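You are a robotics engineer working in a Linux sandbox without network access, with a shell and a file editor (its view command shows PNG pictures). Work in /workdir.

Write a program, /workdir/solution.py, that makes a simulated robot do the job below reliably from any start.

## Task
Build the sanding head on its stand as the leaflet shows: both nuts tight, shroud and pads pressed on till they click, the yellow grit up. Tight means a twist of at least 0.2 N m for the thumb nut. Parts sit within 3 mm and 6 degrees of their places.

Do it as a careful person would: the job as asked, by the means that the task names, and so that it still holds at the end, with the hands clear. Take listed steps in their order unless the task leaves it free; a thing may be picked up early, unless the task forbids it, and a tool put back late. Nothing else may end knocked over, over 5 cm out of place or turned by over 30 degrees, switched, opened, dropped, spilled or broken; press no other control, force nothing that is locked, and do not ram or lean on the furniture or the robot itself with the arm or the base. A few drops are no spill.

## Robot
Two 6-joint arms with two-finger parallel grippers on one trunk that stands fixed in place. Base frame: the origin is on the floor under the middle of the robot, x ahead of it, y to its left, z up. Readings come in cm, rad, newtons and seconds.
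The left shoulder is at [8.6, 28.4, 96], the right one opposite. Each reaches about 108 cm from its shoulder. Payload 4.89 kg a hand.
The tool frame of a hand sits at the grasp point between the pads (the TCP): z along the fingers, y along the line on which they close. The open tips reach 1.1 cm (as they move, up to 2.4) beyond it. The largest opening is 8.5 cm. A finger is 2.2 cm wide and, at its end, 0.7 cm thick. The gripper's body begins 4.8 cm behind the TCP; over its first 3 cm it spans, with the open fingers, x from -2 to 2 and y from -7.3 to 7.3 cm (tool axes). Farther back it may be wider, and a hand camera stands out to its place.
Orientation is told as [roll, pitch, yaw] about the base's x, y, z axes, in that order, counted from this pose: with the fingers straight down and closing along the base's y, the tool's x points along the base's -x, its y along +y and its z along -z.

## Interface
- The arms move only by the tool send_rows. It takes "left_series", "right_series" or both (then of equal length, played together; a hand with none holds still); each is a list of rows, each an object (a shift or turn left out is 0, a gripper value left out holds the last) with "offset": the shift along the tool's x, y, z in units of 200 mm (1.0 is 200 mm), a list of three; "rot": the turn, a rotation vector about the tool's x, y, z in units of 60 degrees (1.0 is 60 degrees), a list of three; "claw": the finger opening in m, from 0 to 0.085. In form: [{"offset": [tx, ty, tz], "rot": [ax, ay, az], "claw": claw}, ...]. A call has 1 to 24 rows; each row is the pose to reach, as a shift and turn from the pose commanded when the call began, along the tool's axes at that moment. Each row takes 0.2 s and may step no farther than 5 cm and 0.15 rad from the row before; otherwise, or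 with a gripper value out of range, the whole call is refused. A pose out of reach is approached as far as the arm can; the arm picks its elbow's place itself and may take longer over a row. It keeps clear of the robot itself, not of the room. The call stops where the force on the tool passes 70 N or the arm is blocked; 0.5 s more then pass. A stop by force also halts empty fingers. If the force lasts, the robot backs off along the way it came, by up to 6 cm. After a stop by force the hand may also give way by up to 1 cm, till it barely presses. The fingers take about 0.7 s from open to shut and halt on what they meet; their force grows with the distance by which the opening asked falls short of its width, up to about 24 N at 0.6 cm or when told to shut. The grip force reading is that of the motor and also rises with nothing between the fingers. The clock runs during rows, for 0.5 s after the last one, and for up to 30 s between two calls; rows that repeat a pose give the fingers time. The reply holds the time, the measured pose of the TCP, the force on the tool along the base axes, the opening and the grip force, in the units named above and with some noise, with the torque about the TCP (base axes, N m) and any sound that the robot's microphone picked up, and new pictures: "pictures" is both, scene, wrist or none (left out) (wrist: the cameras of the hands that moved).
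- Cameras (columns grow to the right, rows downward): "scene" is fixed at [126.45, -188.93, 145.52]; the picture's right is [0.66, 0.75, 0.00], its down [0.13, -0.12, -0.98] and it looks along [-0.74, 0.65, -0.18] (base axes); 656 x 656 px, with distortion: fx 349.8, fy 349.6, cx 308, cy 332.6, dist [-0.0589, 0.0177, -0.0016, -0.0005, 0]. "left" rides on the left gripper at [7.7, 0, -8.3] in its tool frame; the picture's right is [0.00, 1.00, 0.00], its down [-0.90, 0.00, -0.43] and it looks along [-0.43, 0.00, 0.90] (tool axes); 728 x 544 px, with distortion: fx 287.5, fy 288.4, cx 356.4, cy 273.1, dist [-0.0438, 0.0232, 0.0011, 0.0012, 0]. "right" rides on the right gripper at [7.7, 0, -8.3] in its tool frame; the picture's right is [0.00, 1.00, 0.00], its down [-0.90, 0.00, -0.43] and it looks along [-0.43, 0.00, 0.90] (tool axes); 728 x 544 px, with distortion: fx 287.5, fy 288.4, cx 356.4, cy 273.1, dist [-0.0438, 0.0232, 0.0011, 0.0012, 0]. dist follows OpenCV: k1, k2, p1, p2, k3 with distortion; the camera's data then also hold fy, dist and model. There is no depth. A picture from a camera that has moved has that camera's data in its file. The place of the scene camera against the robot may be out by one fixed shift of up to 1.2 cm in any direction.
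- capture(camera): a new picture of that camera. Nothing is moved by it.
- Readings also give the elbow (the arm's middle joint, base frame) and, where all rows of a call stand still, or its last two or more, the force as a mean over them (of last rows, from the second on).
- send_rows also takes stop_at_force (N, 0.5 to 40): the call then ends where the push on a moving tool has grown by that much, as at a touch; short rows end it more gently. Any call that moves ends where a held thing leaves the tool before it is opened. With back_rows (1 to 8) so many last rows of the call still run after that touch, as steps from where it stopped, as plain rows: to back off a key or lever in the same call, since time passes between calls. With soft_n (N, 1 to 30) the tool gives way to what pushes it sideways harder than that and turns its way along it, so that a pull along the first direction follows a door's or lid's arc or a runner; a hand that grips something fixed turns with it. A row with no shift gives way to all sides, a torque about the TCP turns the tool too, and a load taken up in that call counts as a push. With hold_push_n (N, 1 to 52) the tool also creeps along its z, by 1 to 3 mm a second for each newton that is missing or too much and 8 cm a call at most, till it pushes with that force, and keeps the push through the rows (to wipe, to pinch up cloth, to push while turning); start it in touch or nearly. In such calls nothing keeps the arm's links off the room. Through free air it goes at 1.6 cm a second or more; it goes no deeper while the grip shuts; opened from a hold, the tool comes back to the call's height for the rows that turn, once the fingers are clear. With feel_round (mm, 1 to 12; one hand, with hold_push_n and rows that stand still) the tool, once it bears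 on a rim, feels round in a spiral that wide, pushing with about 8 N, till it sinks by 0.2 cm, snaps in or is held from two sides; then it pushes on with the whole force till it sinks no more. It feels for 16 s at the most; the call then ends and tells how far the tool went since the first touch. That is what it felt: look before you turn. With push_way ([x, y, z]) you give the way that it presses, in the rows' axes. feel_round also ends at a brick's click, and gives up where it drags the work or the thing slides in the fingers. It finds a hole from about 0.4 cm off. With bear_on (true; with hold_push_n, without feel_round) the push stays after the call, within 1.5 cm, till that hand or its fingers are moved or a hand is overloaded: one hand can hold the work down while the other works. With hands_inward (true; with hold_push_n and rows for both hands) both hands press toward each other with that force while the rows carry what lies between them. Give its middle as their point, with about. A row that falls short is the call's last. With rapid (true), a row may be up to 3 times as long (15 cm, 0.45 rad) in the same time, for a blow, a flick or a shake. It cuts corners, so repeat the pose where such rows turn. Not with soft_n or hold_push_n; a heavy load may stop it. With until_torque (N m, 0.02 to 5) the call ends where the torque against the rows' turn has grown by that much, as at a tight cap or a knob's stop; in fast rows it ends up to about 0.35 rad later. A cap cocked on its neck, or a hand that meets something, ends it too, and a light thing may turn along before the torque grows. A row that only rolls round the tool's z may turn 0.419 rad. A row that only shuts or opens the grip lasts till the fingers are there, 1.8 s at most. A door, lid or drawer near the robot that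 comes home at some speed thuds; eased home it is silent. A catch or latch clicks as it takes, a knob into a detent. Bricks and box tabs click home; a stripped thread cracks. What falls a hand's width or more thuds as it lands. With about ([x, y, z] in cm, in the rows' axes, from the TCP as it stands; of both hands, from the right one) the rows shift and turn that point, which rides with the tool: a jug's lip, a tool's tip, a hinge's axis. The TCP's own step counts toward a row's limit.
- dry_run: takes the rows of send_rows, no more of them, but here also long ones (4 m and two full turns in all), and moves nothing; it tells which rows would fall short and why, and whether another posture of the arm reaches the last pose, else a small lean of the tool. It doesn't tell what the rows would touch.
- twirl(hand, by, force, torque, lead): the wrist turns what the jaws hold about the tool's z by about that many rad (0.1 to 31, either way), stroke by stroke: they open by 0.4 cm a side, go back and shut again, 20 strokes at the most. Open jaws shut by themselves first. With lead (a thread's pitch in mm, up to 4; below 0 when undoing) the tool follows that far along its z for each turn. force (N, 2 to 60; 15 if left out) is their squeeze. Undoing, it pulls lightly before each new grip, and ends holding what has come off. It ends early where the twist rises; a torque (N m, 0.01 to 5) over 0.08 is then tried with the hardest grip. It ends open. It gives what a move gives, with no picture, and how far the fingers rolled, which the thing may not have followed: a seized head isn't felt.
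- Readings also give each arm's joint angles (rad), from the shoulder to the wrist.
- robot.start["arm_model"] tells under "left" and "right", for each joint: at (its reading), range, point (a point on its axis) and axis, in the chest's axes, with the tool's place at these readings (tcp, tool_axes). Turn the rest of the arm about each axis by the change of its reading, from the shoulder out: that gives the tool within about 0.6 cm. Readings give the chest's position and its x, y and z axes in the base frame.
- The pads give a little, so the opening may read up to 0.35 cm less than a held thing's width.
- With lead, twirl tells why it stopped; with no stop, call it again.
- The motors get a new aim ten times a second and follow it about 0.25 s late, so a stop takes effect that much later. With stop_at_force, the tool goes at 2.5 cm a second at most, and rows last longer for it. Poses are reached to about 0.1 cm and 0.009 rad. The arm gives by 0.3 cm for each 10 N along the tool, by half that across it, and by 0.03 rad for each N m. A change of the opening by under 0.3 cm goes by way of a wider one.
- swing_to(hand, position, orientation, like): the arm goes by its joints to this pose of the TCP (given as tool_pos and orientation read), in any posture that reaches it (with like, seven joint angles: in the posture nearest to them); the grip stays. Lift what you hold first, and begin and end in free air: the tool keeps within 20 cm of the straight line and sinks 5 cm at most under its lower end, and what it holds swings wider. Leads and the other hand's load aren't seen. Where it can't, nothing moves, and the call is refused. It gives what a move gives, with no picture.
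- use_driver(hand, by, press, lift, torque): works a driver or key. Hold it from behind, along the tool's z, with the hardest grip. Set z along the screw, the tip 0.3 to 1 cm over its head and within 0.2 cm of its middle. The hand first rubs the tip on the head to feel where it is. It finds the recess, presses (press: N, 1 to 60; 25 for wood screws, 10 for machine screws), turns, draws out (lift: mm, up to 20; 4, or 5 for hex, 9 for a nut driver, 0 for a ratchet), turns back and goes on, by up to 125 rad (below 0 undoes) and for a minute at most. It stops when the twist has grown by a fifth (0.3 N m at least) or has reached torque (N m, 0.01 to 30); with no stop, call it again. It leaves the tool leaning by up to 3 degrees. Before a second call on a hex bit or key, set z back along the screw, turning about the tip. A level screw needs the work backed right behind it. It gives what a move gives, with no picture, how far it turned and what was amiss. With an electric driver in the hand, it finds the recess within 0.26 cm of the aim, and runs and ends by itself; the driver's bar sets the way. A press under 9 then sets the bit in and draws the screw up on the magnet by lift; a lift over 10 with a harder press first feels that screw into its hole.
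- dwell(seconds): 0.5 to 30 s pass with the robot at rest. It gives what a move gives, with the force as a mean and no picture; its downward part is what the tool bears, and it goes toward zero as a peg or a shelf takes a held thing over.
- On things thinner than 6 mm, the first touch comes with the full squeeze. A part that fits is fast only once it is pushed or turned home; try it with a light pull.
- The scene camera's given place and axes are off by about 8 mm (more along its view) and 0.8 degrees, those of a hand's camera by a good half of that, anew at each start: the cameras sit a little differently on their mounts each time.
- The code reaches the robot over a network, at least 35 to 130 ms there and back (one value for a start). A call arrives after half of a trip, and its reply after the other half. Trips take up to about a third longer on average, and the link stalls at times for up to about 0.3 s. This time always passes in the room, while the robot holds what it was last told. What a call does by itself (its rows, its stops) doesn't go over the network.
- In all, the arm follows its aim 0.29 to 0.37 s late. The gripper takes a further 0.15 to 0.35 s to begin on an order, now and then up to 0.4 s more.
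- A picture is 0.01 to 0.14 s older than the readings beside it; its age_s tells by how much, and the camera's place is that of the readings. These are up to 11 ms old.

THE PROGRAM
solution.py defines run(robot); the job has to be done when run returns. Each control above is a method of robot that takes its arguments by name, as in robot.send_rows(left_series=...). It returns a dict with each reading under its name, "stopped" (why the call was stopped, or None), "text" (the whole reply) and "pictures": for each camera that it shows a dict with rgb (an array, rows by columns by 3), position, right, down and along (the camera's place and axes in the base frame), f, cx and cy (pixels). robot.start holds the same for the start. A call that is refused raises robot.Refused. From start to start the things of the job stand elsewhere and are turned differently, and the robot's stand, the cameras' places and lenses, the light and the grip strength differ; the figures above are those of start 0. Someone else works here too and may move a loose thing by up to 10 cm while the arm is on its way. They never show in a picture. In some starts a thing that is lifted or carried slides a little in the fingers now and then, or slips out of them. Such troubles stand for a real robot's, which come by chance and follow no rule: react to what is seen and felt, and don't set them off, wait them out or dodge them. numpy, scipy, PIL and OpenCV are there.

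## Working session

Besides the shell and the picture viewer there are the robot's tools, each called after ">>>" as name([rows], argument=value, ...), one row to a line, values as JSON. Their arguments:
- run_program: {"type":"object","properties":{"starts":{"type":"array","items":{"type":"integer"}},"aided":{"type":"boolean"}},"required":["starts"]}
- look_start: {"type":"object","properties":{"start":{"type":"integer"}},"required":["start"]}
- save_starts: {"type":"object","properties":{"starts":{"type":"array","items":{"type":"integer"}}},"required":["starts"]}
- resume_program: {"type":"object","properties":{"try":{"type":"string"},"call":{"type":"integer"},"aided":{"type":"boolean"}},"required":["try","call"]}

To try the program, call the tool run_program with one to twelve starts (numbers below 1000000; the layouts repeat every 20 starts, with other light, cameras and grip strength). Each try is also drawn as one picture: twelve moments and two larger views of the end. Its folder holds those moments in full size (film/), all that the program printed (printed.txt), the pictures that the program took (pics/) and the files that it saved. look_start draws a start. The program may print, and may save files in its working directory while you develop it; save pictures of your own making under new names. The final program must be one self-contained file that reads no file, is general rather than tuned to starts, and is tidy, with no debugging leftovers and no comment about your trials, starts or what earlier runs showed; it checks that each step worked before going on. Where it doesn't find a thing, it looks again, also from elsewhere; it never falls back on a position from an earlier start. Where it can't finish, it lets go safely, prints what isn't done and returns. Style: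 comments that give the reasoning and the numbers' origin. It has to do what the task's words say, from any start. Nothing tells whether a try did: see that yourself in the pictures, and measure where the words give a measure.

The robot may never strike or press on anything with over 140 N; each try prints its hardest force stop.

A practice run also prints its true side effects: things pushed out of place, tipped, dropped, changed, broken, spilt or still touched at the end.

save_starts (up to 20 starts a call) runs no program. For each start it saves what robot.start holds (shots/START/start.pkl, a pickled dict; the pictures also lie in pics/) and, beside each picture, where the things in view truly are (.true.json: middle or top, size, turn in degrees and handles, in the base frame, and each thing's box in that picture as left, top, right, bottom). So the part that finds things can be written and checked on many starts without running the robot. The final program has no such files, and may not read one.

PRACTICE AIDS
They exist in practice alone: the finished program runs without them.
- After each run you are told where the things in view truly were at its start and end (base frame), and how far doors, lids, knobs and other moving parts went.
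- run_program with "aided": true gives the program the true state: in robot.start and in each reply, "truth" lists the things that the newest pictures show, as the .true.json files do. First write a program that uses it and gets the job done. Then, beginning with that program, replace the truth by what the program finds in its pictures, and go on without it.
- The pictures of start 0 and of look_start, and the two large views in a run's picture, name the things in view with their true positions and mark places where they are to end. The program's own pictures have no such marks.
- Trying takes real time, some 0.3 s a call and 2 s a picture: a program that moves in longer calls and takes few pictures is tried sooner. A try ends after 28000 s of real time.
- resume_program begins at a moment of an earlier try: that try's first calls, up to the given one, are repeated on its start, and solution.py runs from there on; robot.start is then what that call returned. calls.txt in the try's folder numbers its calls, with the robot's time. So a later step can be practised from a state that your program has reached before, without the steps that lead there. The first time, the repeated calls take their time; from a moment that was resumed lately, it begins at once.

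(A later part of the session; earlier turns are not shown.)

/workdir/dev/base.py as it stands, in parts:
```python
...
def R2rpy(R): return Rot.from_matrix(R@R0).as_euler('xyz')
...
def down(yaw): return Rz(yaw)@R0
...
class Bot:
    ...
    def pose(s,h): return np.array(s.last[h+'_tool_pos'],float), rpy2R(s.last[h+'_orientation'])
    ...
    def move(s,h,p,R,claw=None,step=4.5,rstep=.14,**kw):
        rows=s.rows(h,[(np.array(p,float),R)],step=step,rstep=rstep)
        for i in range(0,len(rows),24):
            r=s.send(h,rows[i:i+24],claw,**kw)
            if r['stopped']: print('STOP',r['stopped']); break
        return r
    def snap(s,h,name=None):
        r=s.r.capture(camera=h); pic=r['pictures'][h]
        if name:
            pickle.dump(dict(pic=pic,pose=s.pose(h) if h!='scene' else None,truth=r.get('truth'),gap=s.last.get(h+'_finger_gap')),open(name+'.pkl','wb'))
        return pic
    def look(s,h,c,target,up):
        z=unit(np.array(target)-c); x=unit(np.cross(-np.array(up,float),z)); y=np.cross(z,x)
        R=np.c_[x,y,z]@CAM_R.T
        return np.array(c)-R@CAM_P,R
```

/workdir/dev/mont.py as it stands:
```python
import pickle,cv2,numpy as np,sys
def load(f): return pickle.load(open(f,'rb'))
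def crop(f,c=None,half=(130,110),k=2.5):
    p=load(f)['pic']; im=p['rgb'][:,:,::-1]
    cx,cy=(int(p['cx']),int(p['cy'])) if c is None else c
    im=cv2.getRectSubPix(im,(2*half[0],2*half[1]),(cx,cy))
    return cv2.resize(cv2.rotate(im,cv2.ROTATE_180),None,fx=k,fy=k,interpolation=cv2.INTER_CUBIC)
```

View /workdir/pics/m1.png

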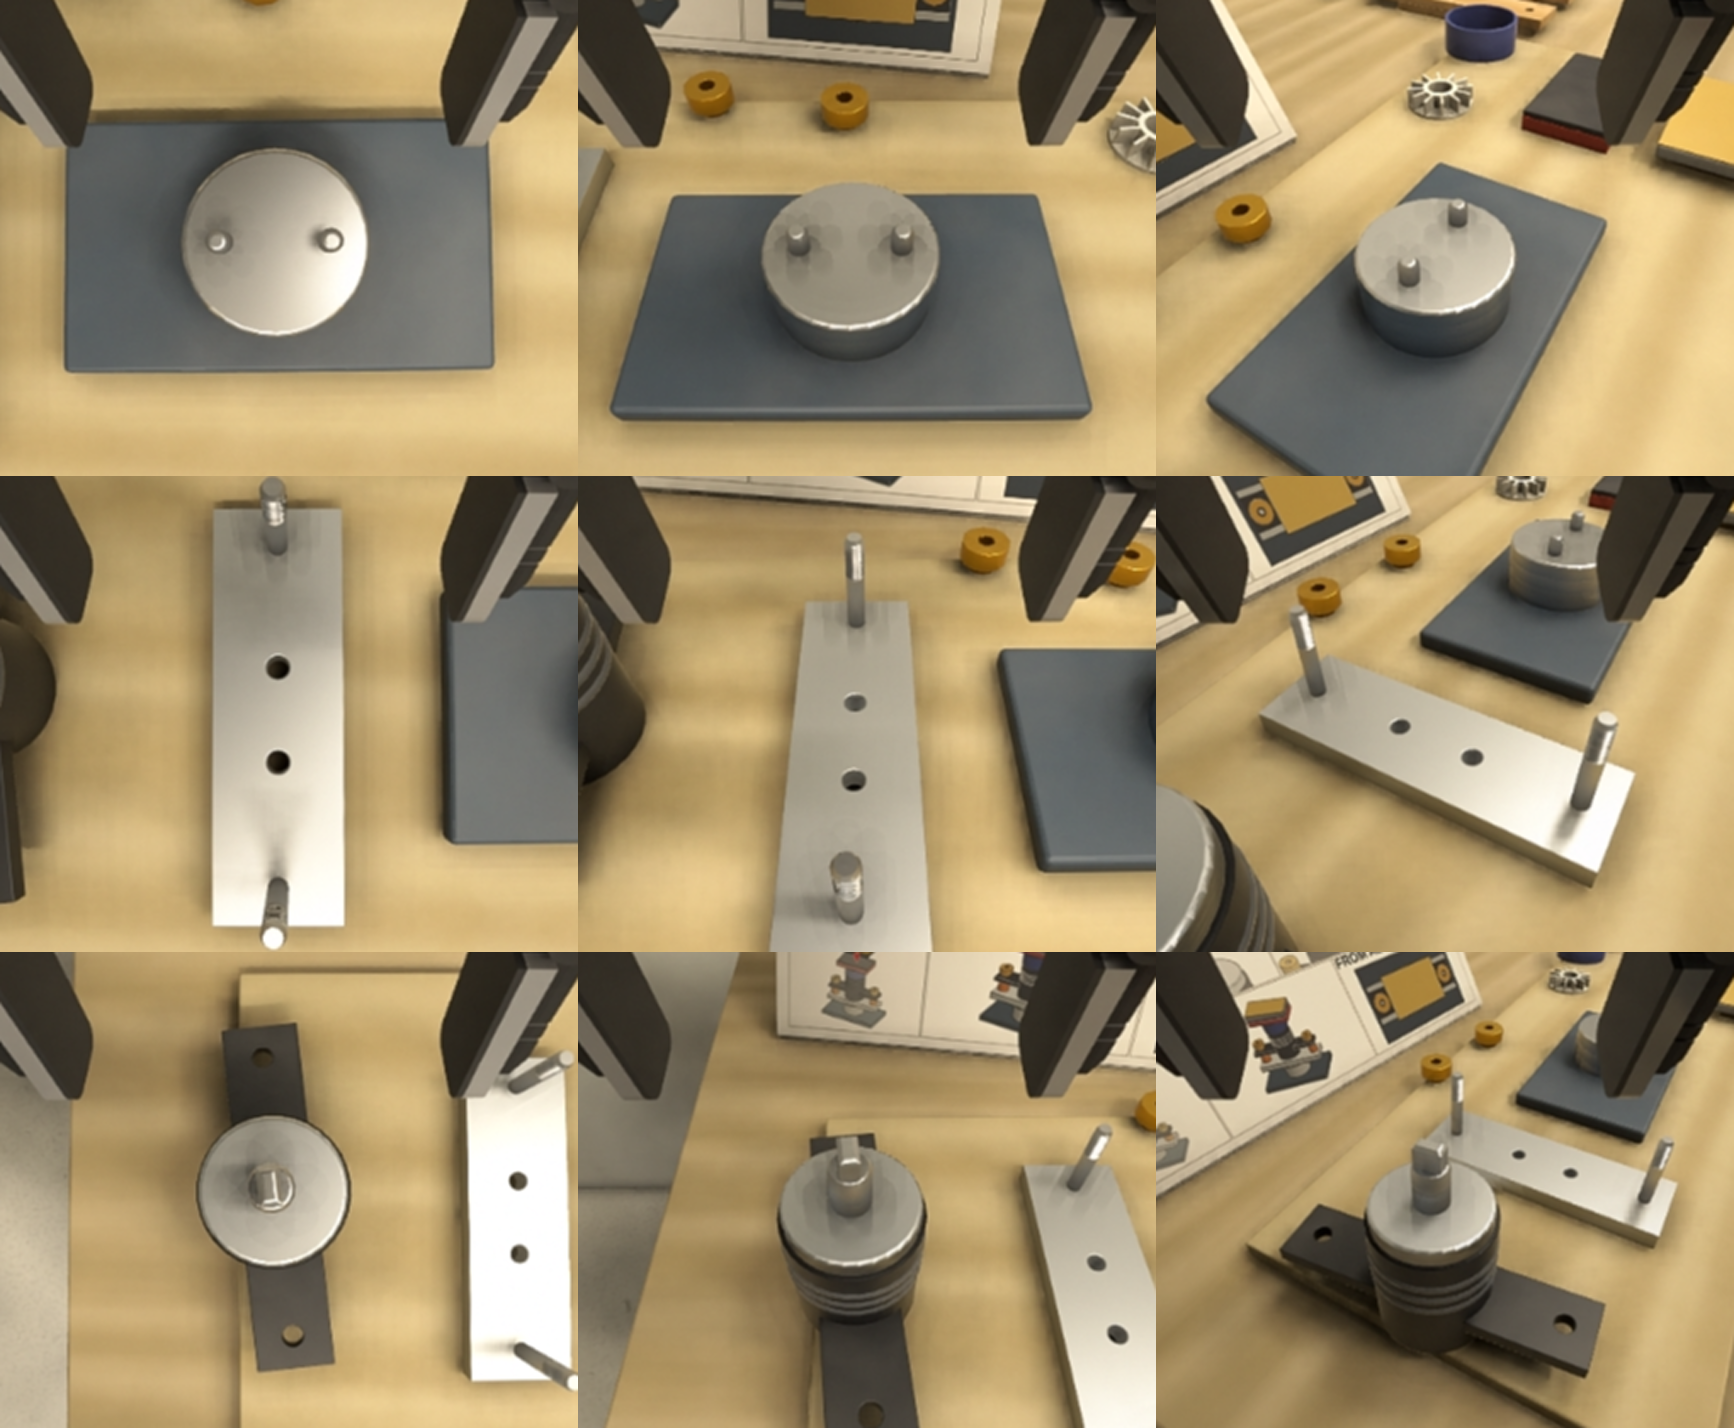

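View /workdir/pics/m2.png

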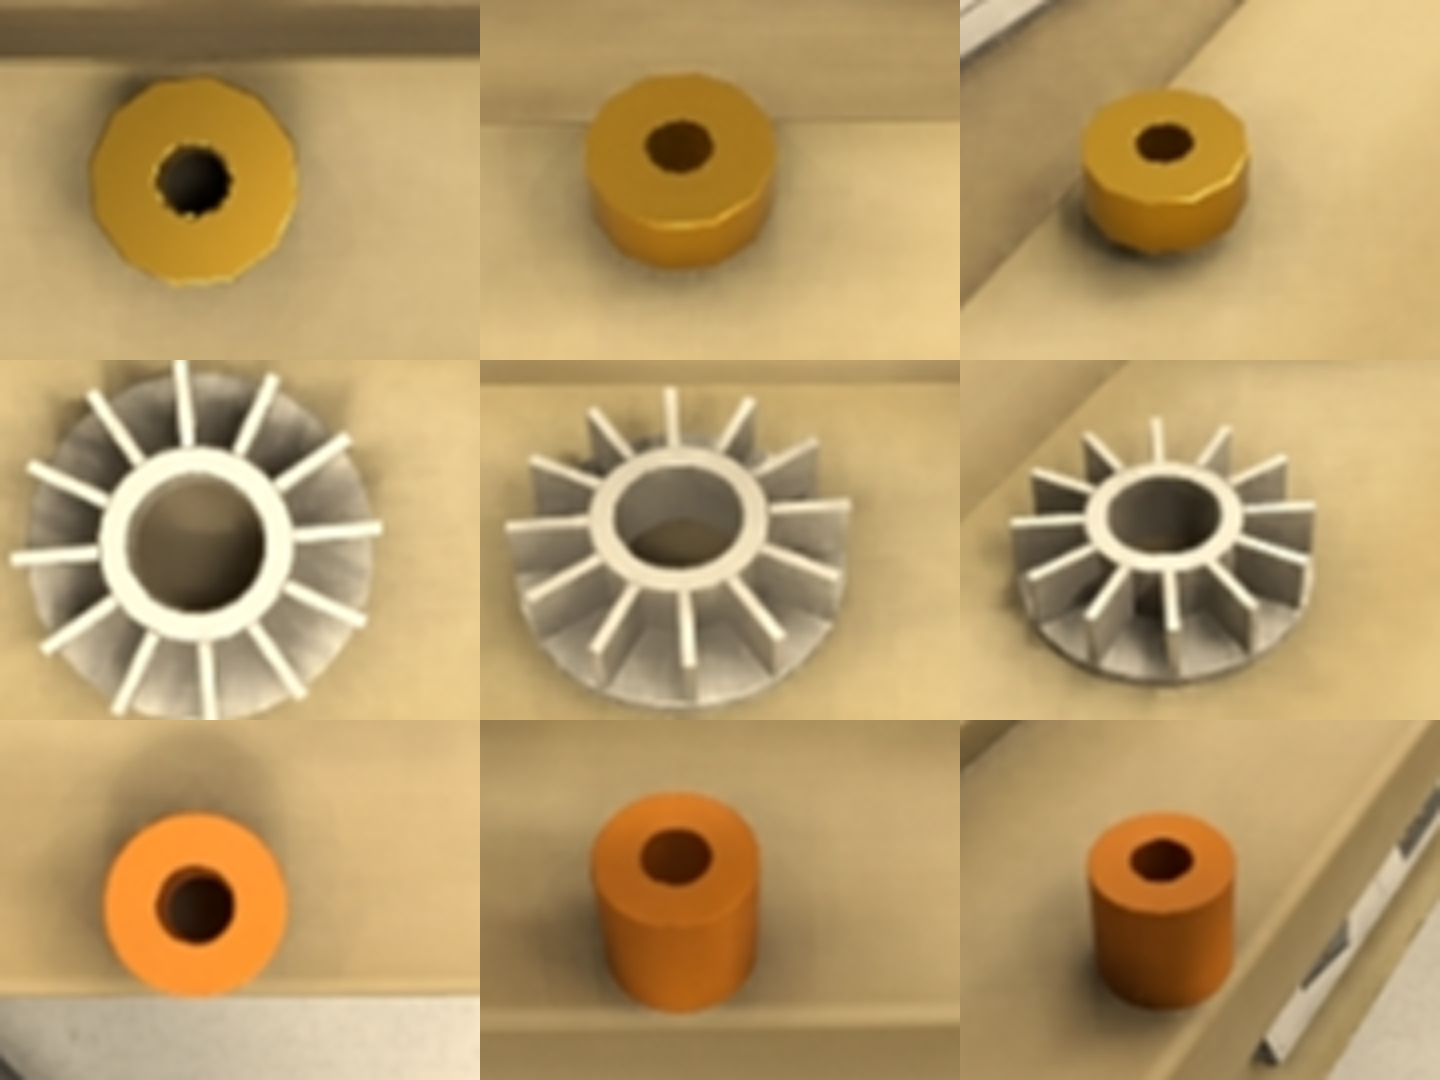

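View /workdir/pics/m3.png

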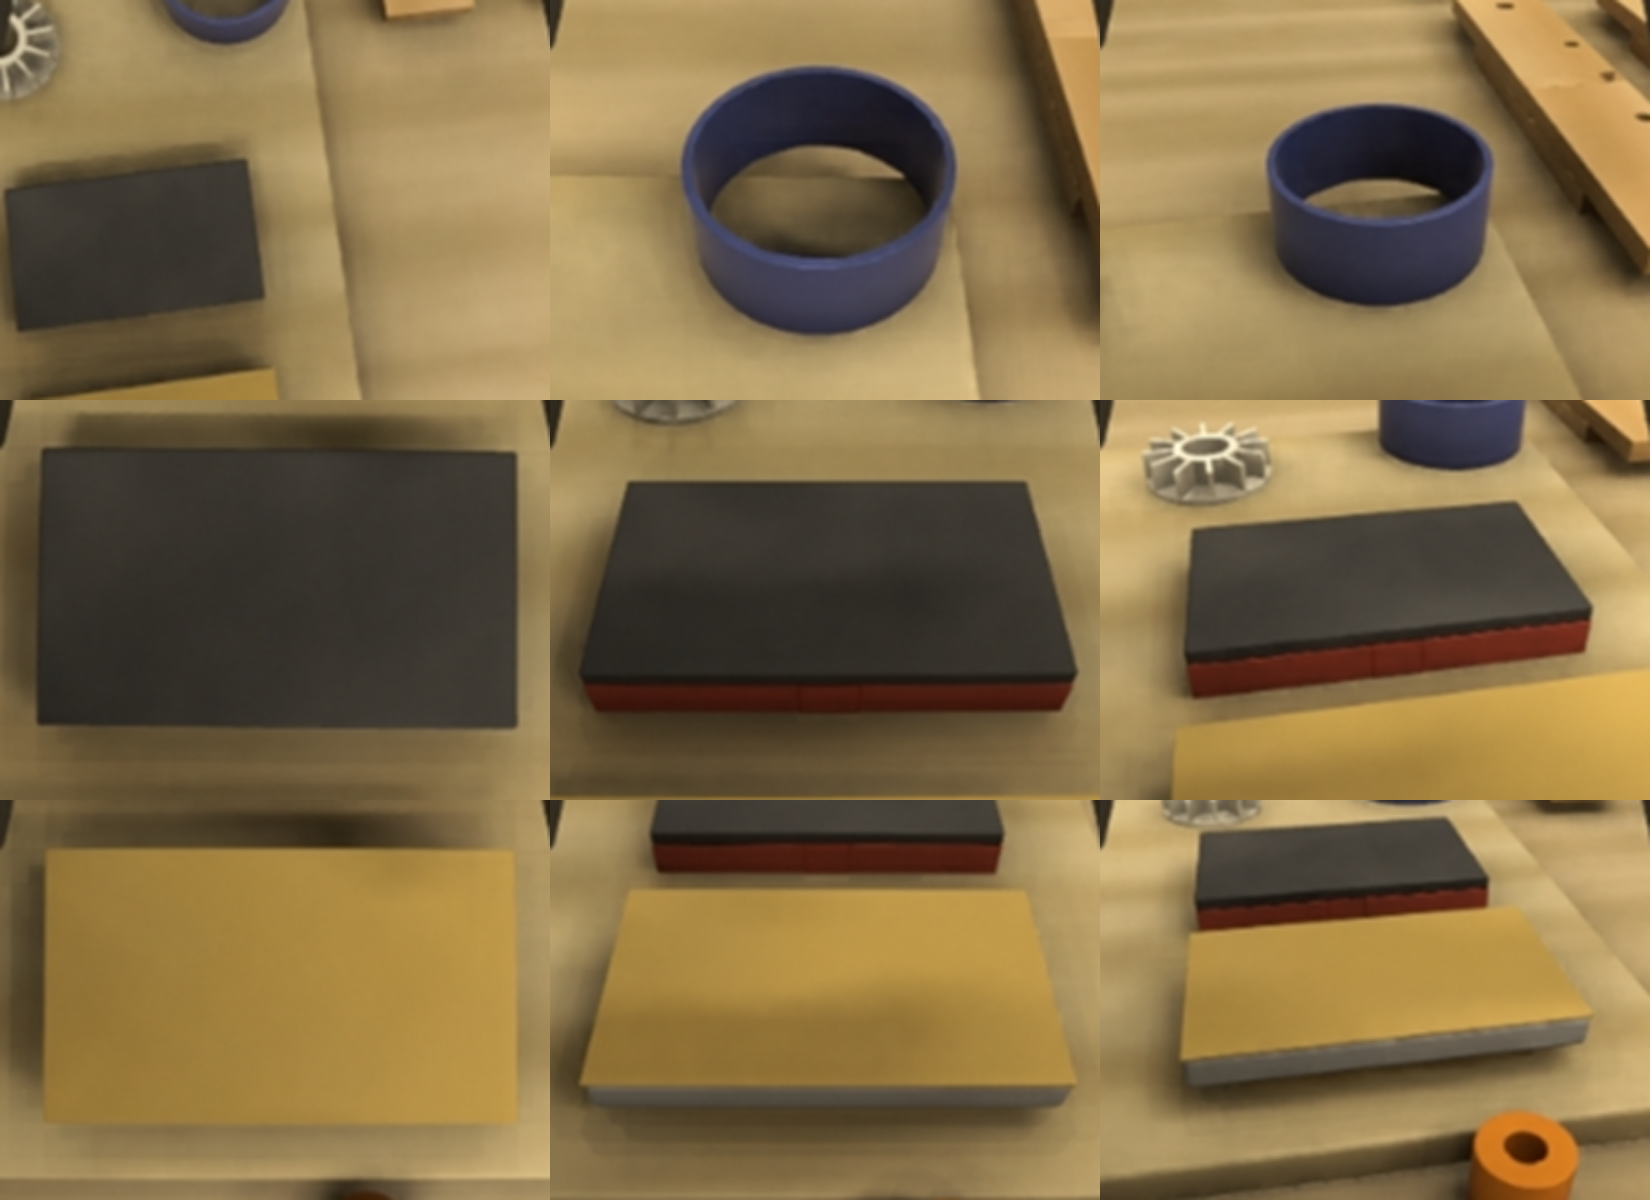

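```bash
cd /workdir; cat > dev/exp3.py <<'E'
def run(robot):
    b=Bot(robot); h='left'
    np.set_printoptions(precision=3,suppress=True)
    def err(p,R):
        q,Q=b.pose(h); return (q-p),Rot.from_matrix(Q@R.T).as_rotvec()
    for p,yaw in (([59,9,90],.78),([70,0,88],-.5),([50,10,92],2.)):
        p=np.array(p,float); R=down(yaw)
        for i in range(6):
            r=b.move(h,p,R); print(i,r['clock'],*err(p,R))
        for i in range(2):
            b.last=robot.dwell(seconds=.5); print('dwell',b.last['clock'],*err(p,R),b.last[h+'_force'])
    print('pure steps of 0.03')
    p,R=b.pose(h)
    for s in [1]*8+[-1]*8:
        b.last=robot.send_rows(left_series=[{'offset':[s*.03/20,0,0]}]); q,Q=b.pose(h); print(s,R.T@(q-p))
    print('z steps')
    for s in [1]*3+[-1]*3:
        b.last=robot.send_rows(left_series=[{'offset':[0,0,s*1/20]}]); q,Q=b.pose(h); print(s,R.T@(q-p),Rot.from_matrix(R.T@Q).as_rotvec())
    print(robot.dry_run(left_series=[{'offset':[0,0,.1]},{'offset':[3,0,.1]}]))
    print(b.last.keys())
    b.move(h,[40,30,105],down(0))
    for g in (8.5,7,5.8,4.5,3.2,2.2,1,0):
        b.last=robot.send_rows(left_series=[{'claw':g/100}]); print(g,b.last['clock'],b.last['left_finger_gap'],b.last['left_gripper_force'])
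    # the right camera looks at the left hand from two sides
    b.move(h,[55,5,100],down(0))
    for g in (8.5,5.8,2.2):
        b.last=robot.send_rows(left_series=[{'claw':g/100}]*3)
        for k,yaw in enumerate((0,np.pi/2)):
            b.move(h,[55,5,100],down(yaw))
            p,R=b.look('right',np.array([55,-22,108.]),[55,5,106],[0,0,1])
            if g==8.5 and k==0:
                print(R2rpy(R)); 
                p,R=b.look('right',np.array([55,-22,108.]),[55,5,106],[0,0,-1]); 
                b.move('right',[55,-30,108],down(np.pi/2))
            p,R=b.look('right',np.array([55,-25,110.]),[55,5,106],[0,0,-1]); 
            r=b.move('right',p,R); print(p,r['right_tool_pos'])
            pic=b.snap('right')
            pickle.dump(dict(pic=pic,left=b.pose('left'),gap=b.last['left_finger_gap']),open('hand%d_%d.pkl'%(g,k),'wb'))
        b.snap('left','own%d'%g)
E
cat dev/base.py dev/exp3.py > solution.py
```

```text
(no output)
```

>>> run_program(starts=[6])

```text
start 6: the program ran to its end; ended at 104 s after 82 calls; force stops 0; side effects: none; picture: runs/004_start6/film.png
truly, at the start (base frame, cm): adapter plate middle [48.4, 19.4, 78.1], turned 45.0 degrees; air motor middle [40.8, 28.6, 80.6], turned 51.0 degrees; rubber buffer middle [42.1, -0.8, 75.1], turned 28.0 degrees; rubber buffer middle [64.8, -17.5, 75.1], turned 62.0 degrees; dust fan middle [76.8, 4.2, 75.8], turned -11.0 degrees; thumb nut middle [66.5, 17.2, 76.0], turned -144.0 degrees; thumb nut middle [62.0, 23.3, 76.0], turned -166.0 degrees; dust shroud middle [85.1, -1.3, 76.5], turned 9.0 degrees; backing pad middle [73.5, -5.7, 75.9], turned -45.0 degrees; abrasive pad middle [67.5, -11.7, 76.5], turned -45.0 degrees; leaflet middle [71.6, 37.1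, 87.3], turned -53.0 degrees; wrist stand middle [59.0, 8.8, 77.7], turned -45.0 degrees; sanding head kit board middle [59.0, 8.8, 75.0], turned -45.0 degrees
truly, at the end (base frame, cm): adapter plate middle [48.4, 19.4, 78.1], turned 45.0 degrees; air motor middle [40.8, 28.6, 80.6], turned 51.0 degrees; rubber buffer middle [42.1, -0.8, 75.1], turned 28.0 degrees; dust fan middle [76.8, 4.2, 75.8], turned -11.0 degrees; thumb nut middle [66.5, 17.2, 76.0], turned -144.0 degrees; thumb nut middle [62.0, 23.3, 76.0], turned -166.0 degrees; dust shroud middle [85.1, -1.3, 76.5], turned 9.0 degrees; backing pad middle [73.5, -5.7, 75.9], turned -45.0 degrees; abrasive pad middle [67.5, -11.7, 76.5], turned -45.0 degrees; wrist stand middle [59.0, 8.8, 77.7], turned -45.0 degrees; sanding head kit board middle [59.0, 8.8, 75.0], turned -45.0 degrees; leaflet middle [71.6, 37.1, 87.3], turned -53.0 degrees
truly, parts that move: sander head turns from 0 (shut) to 70 (open) degrees: -0 at the start, -0 to -0 on the way, -0 at the end
0.07  0.05 -0.07] [-0.004 -0.003  0.001]
dwell 18.2 [-0.07  0.05 -0.06] [-0.004 -0.003  0.001] [-0.3, -0.9, -0.1]
dwell 19.3 [-0.07  0.05 -0.07] [-0.004 -0.003  0.001] [-0.2, 0.3, 0.7]
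0 23.6 [0.11 0.11 0.05] [-0.001 -0.004 -0.003]
1 24.7 [ 0.05 -0.01  0.08] [ 0.004  0.007 -0.003]
2 25.7 [ 0.01  0.   -0.05] [-0.001 -0.003  0.006]
3 26.6 [-0.07 -0.03  0.05] [-0.    -0.004 -0.004]
4 27.6 [0.01 0.02 0.07] [-0.002  0.005 -0.003]
5 28.6 [ 0.01  0.02 -0.04] [-0.001 -0.003  0.005]
dwell 29.7 [ 0.01  0.03 -0.04] [-0.001 -0.003  0.005] [0.9, -0.3, -0.1]
dwell 30.7 [ 0.01  0.02 -0.04] [-0.001 -0.003  0.005] [0.5, -0.3, 0.3]
pure steps of 0.03
1 [ 0.112  0.019 -0.02 ]
1 [0.121 0.023 0.11 ]
1 [0.121 0.024 0.12 ]
1 [0.196 0.124 0.12 ]
1 [0.187 0.12  0.12 ]
1 [0.187 0.12  0.12 ]
1 [0.291 0.157 0.03 ]
1 [0.291 0.157 0.03 ]
-1 [0.265 0.024 0.01 ]
-1 [0.26  0.033 0.02 ]
-1 [0.26  0.033 0.02 ]
-1 [0.18  0.039 0.02 ]
-1 [0.167 0.045 0.13 ]
-1 [0.162 0.054 0.13 ]
-1 [ 0.067 -0.002  0.12 ]
-1 [0.053 0.124 0.12 ]
z steps
1 [-0.04   0.084  1.07 ] [0. 0. 0.]
1 [-0.028  0.103  2.01 ] [0. 0. 0.]
1 [-0.005  0.051  2.99 ] [0. 0. 0.]
-1 [-0.047  0.072  2.05 ] [0. 0. 0.]
-1 [-0.     0.069  1.01 ] [ 0.001 -0.    -0.   ]
-1 [-0.025  0.077  0.02 ] [0. 0. 0.]
{'stopped': None, 'text': 'left hand would fall short: row 2 (row 2: the arm would meet the other arm; short by 46.2 cm and 0.0 rad; no clear posture reaches the last pose from here)', 'left hand would fall short': 'row 2 (row 2: the arm would meet the other arm; short by 46.2 cm and 0.0 rad; no clear posture reaches the last pose from here)', 'pictures': {}}
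dict_keys(['stopped', 'text', 'clock', 'left_tool_pos', 'left_orientation', 'left_force', 'left_wrist_torque', 'left_finger_gap', 'left_gripper_force', 'left_joint angles', 'left_elbow', 'right_tool_pos', 'right_orientation', 'right_force', 'right_wrist_torque', 'right_finger_gap', 'right_gripper_force', 'right_joint angles', 'right_elbow', "left joints allow a turn about the tool's z of", 'chest position', 'chest axes', 'pictures'])
8.5 57.0 8.53 0.1
7 58.4 7.04 0.1
5.8 59.8 5.85 0.0
4.5 61.3 4.53 0.0
3.2 62.7 3.25 0.0
2.2 64.1 2.23 0.0
1 65.4 1.05 0.1
0 66.8 0.0 26.4
[3.142 1.2   1.571]
[ 55.    -13.843 111.925] [55.08, -14.04, 112.0]
[ 55.    -13.843 111.925] [54.97, -13.81, 111.91]
[ 55.    -13.843 111.925] [55.08, -13.8, 111.91]
[ 55.    -13.843 111.925] [55.0, -13.83, 111.92]
[ 55.    -13.843 111.925] [55.0, -13.83, 111.92]
[ 55.    -13.843 111.925] [54.98, -13.83, 111.82]
```

```bash
cd /workdir; head -18 runs/004_start6/printed.txt; python3 -c "
import sys; sys.path.insert(0,'dev')
from mont import *
d='runs/004_start6/'
g=lambda n: load(d+n+'.pkl')['pic']['rgb'][:,:,::-1]
gam=lambda im:(255*(im/255.)**.6).astype(np.uint8)
cv2.imwrite('pics/m1.png',gam(np.vstack([np.hstack([g('hand%d_0'%k)[:,150:600],g('hand%d_1'%k)[:,150:600],g('own%d'%k)]) for k in (8,5,2)])))
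"
```

```text
0 2.5 [-0.08  0.11  0.06] [0.004 0.001 0.   ]
1 3.5 [ 0.1  -0.04 -0.05] [ 0.002 -0.001  0.   ]
2 4.4 [-0.05  0.06  0.08] [-0.006 -0.004  0.   ]
3 5.4 [-0.05 -0.06 -0.01] [ 0.001 -0.001 -0.   ]
4 6.4 [ 0.07 -0.03 -0.04] [-0.001  0.008 -0.   ]
5 7.3 [ 0.06 -0.03 -0.05] [ 0.001 -0.001 -0.   ]
dwell 8.4 [ 0.05 -0.03 -0.05] [ 0.001 -0.001 -0.   ] [-0.1, 0.4, -0.2]
dwell 9.5 [ 0.05 -0.03 -0.05] [ 0.001 -0.001 -0.   ] [0.8, -0.4, -0.2]
0 12.3 [-0.12 -0.11  0.04] [-0.002 -0.001 -0.001]
1 13.2 [0.03 0.08 0.03] [-0.003 -0.003  0.001]
2 14.2 [ 0.07 -0.   -0.06] [0.005 0.002 0.001]
3 15.2 [-0.02 -0.06  0.04] [0.005 0.002 0.001]
4 16.1 [0.03 0.06 0.04] [-0.004 -0.003  0.001]
5 17.1 [-0.07  0.05 -0.07] [-0.004 -0.003  0.001]
dwell 18.2 [-0.07  0.05 -0.06] [-0.004 -0.003  0.001] [-0.3, -0.9, -0.1]
dwell 19.3 [-0.07  0.05 -0.07] [-0.004 -0.003  0.001] [-0.2, 0.3, 0.7]
0 23.6 [0.11 0.11 0.05] [-0.001 -0.004 -0.003]
1 24.7 [ 0.05 -0.01  0.08] [ 0.004  0.007 -0.003]
```

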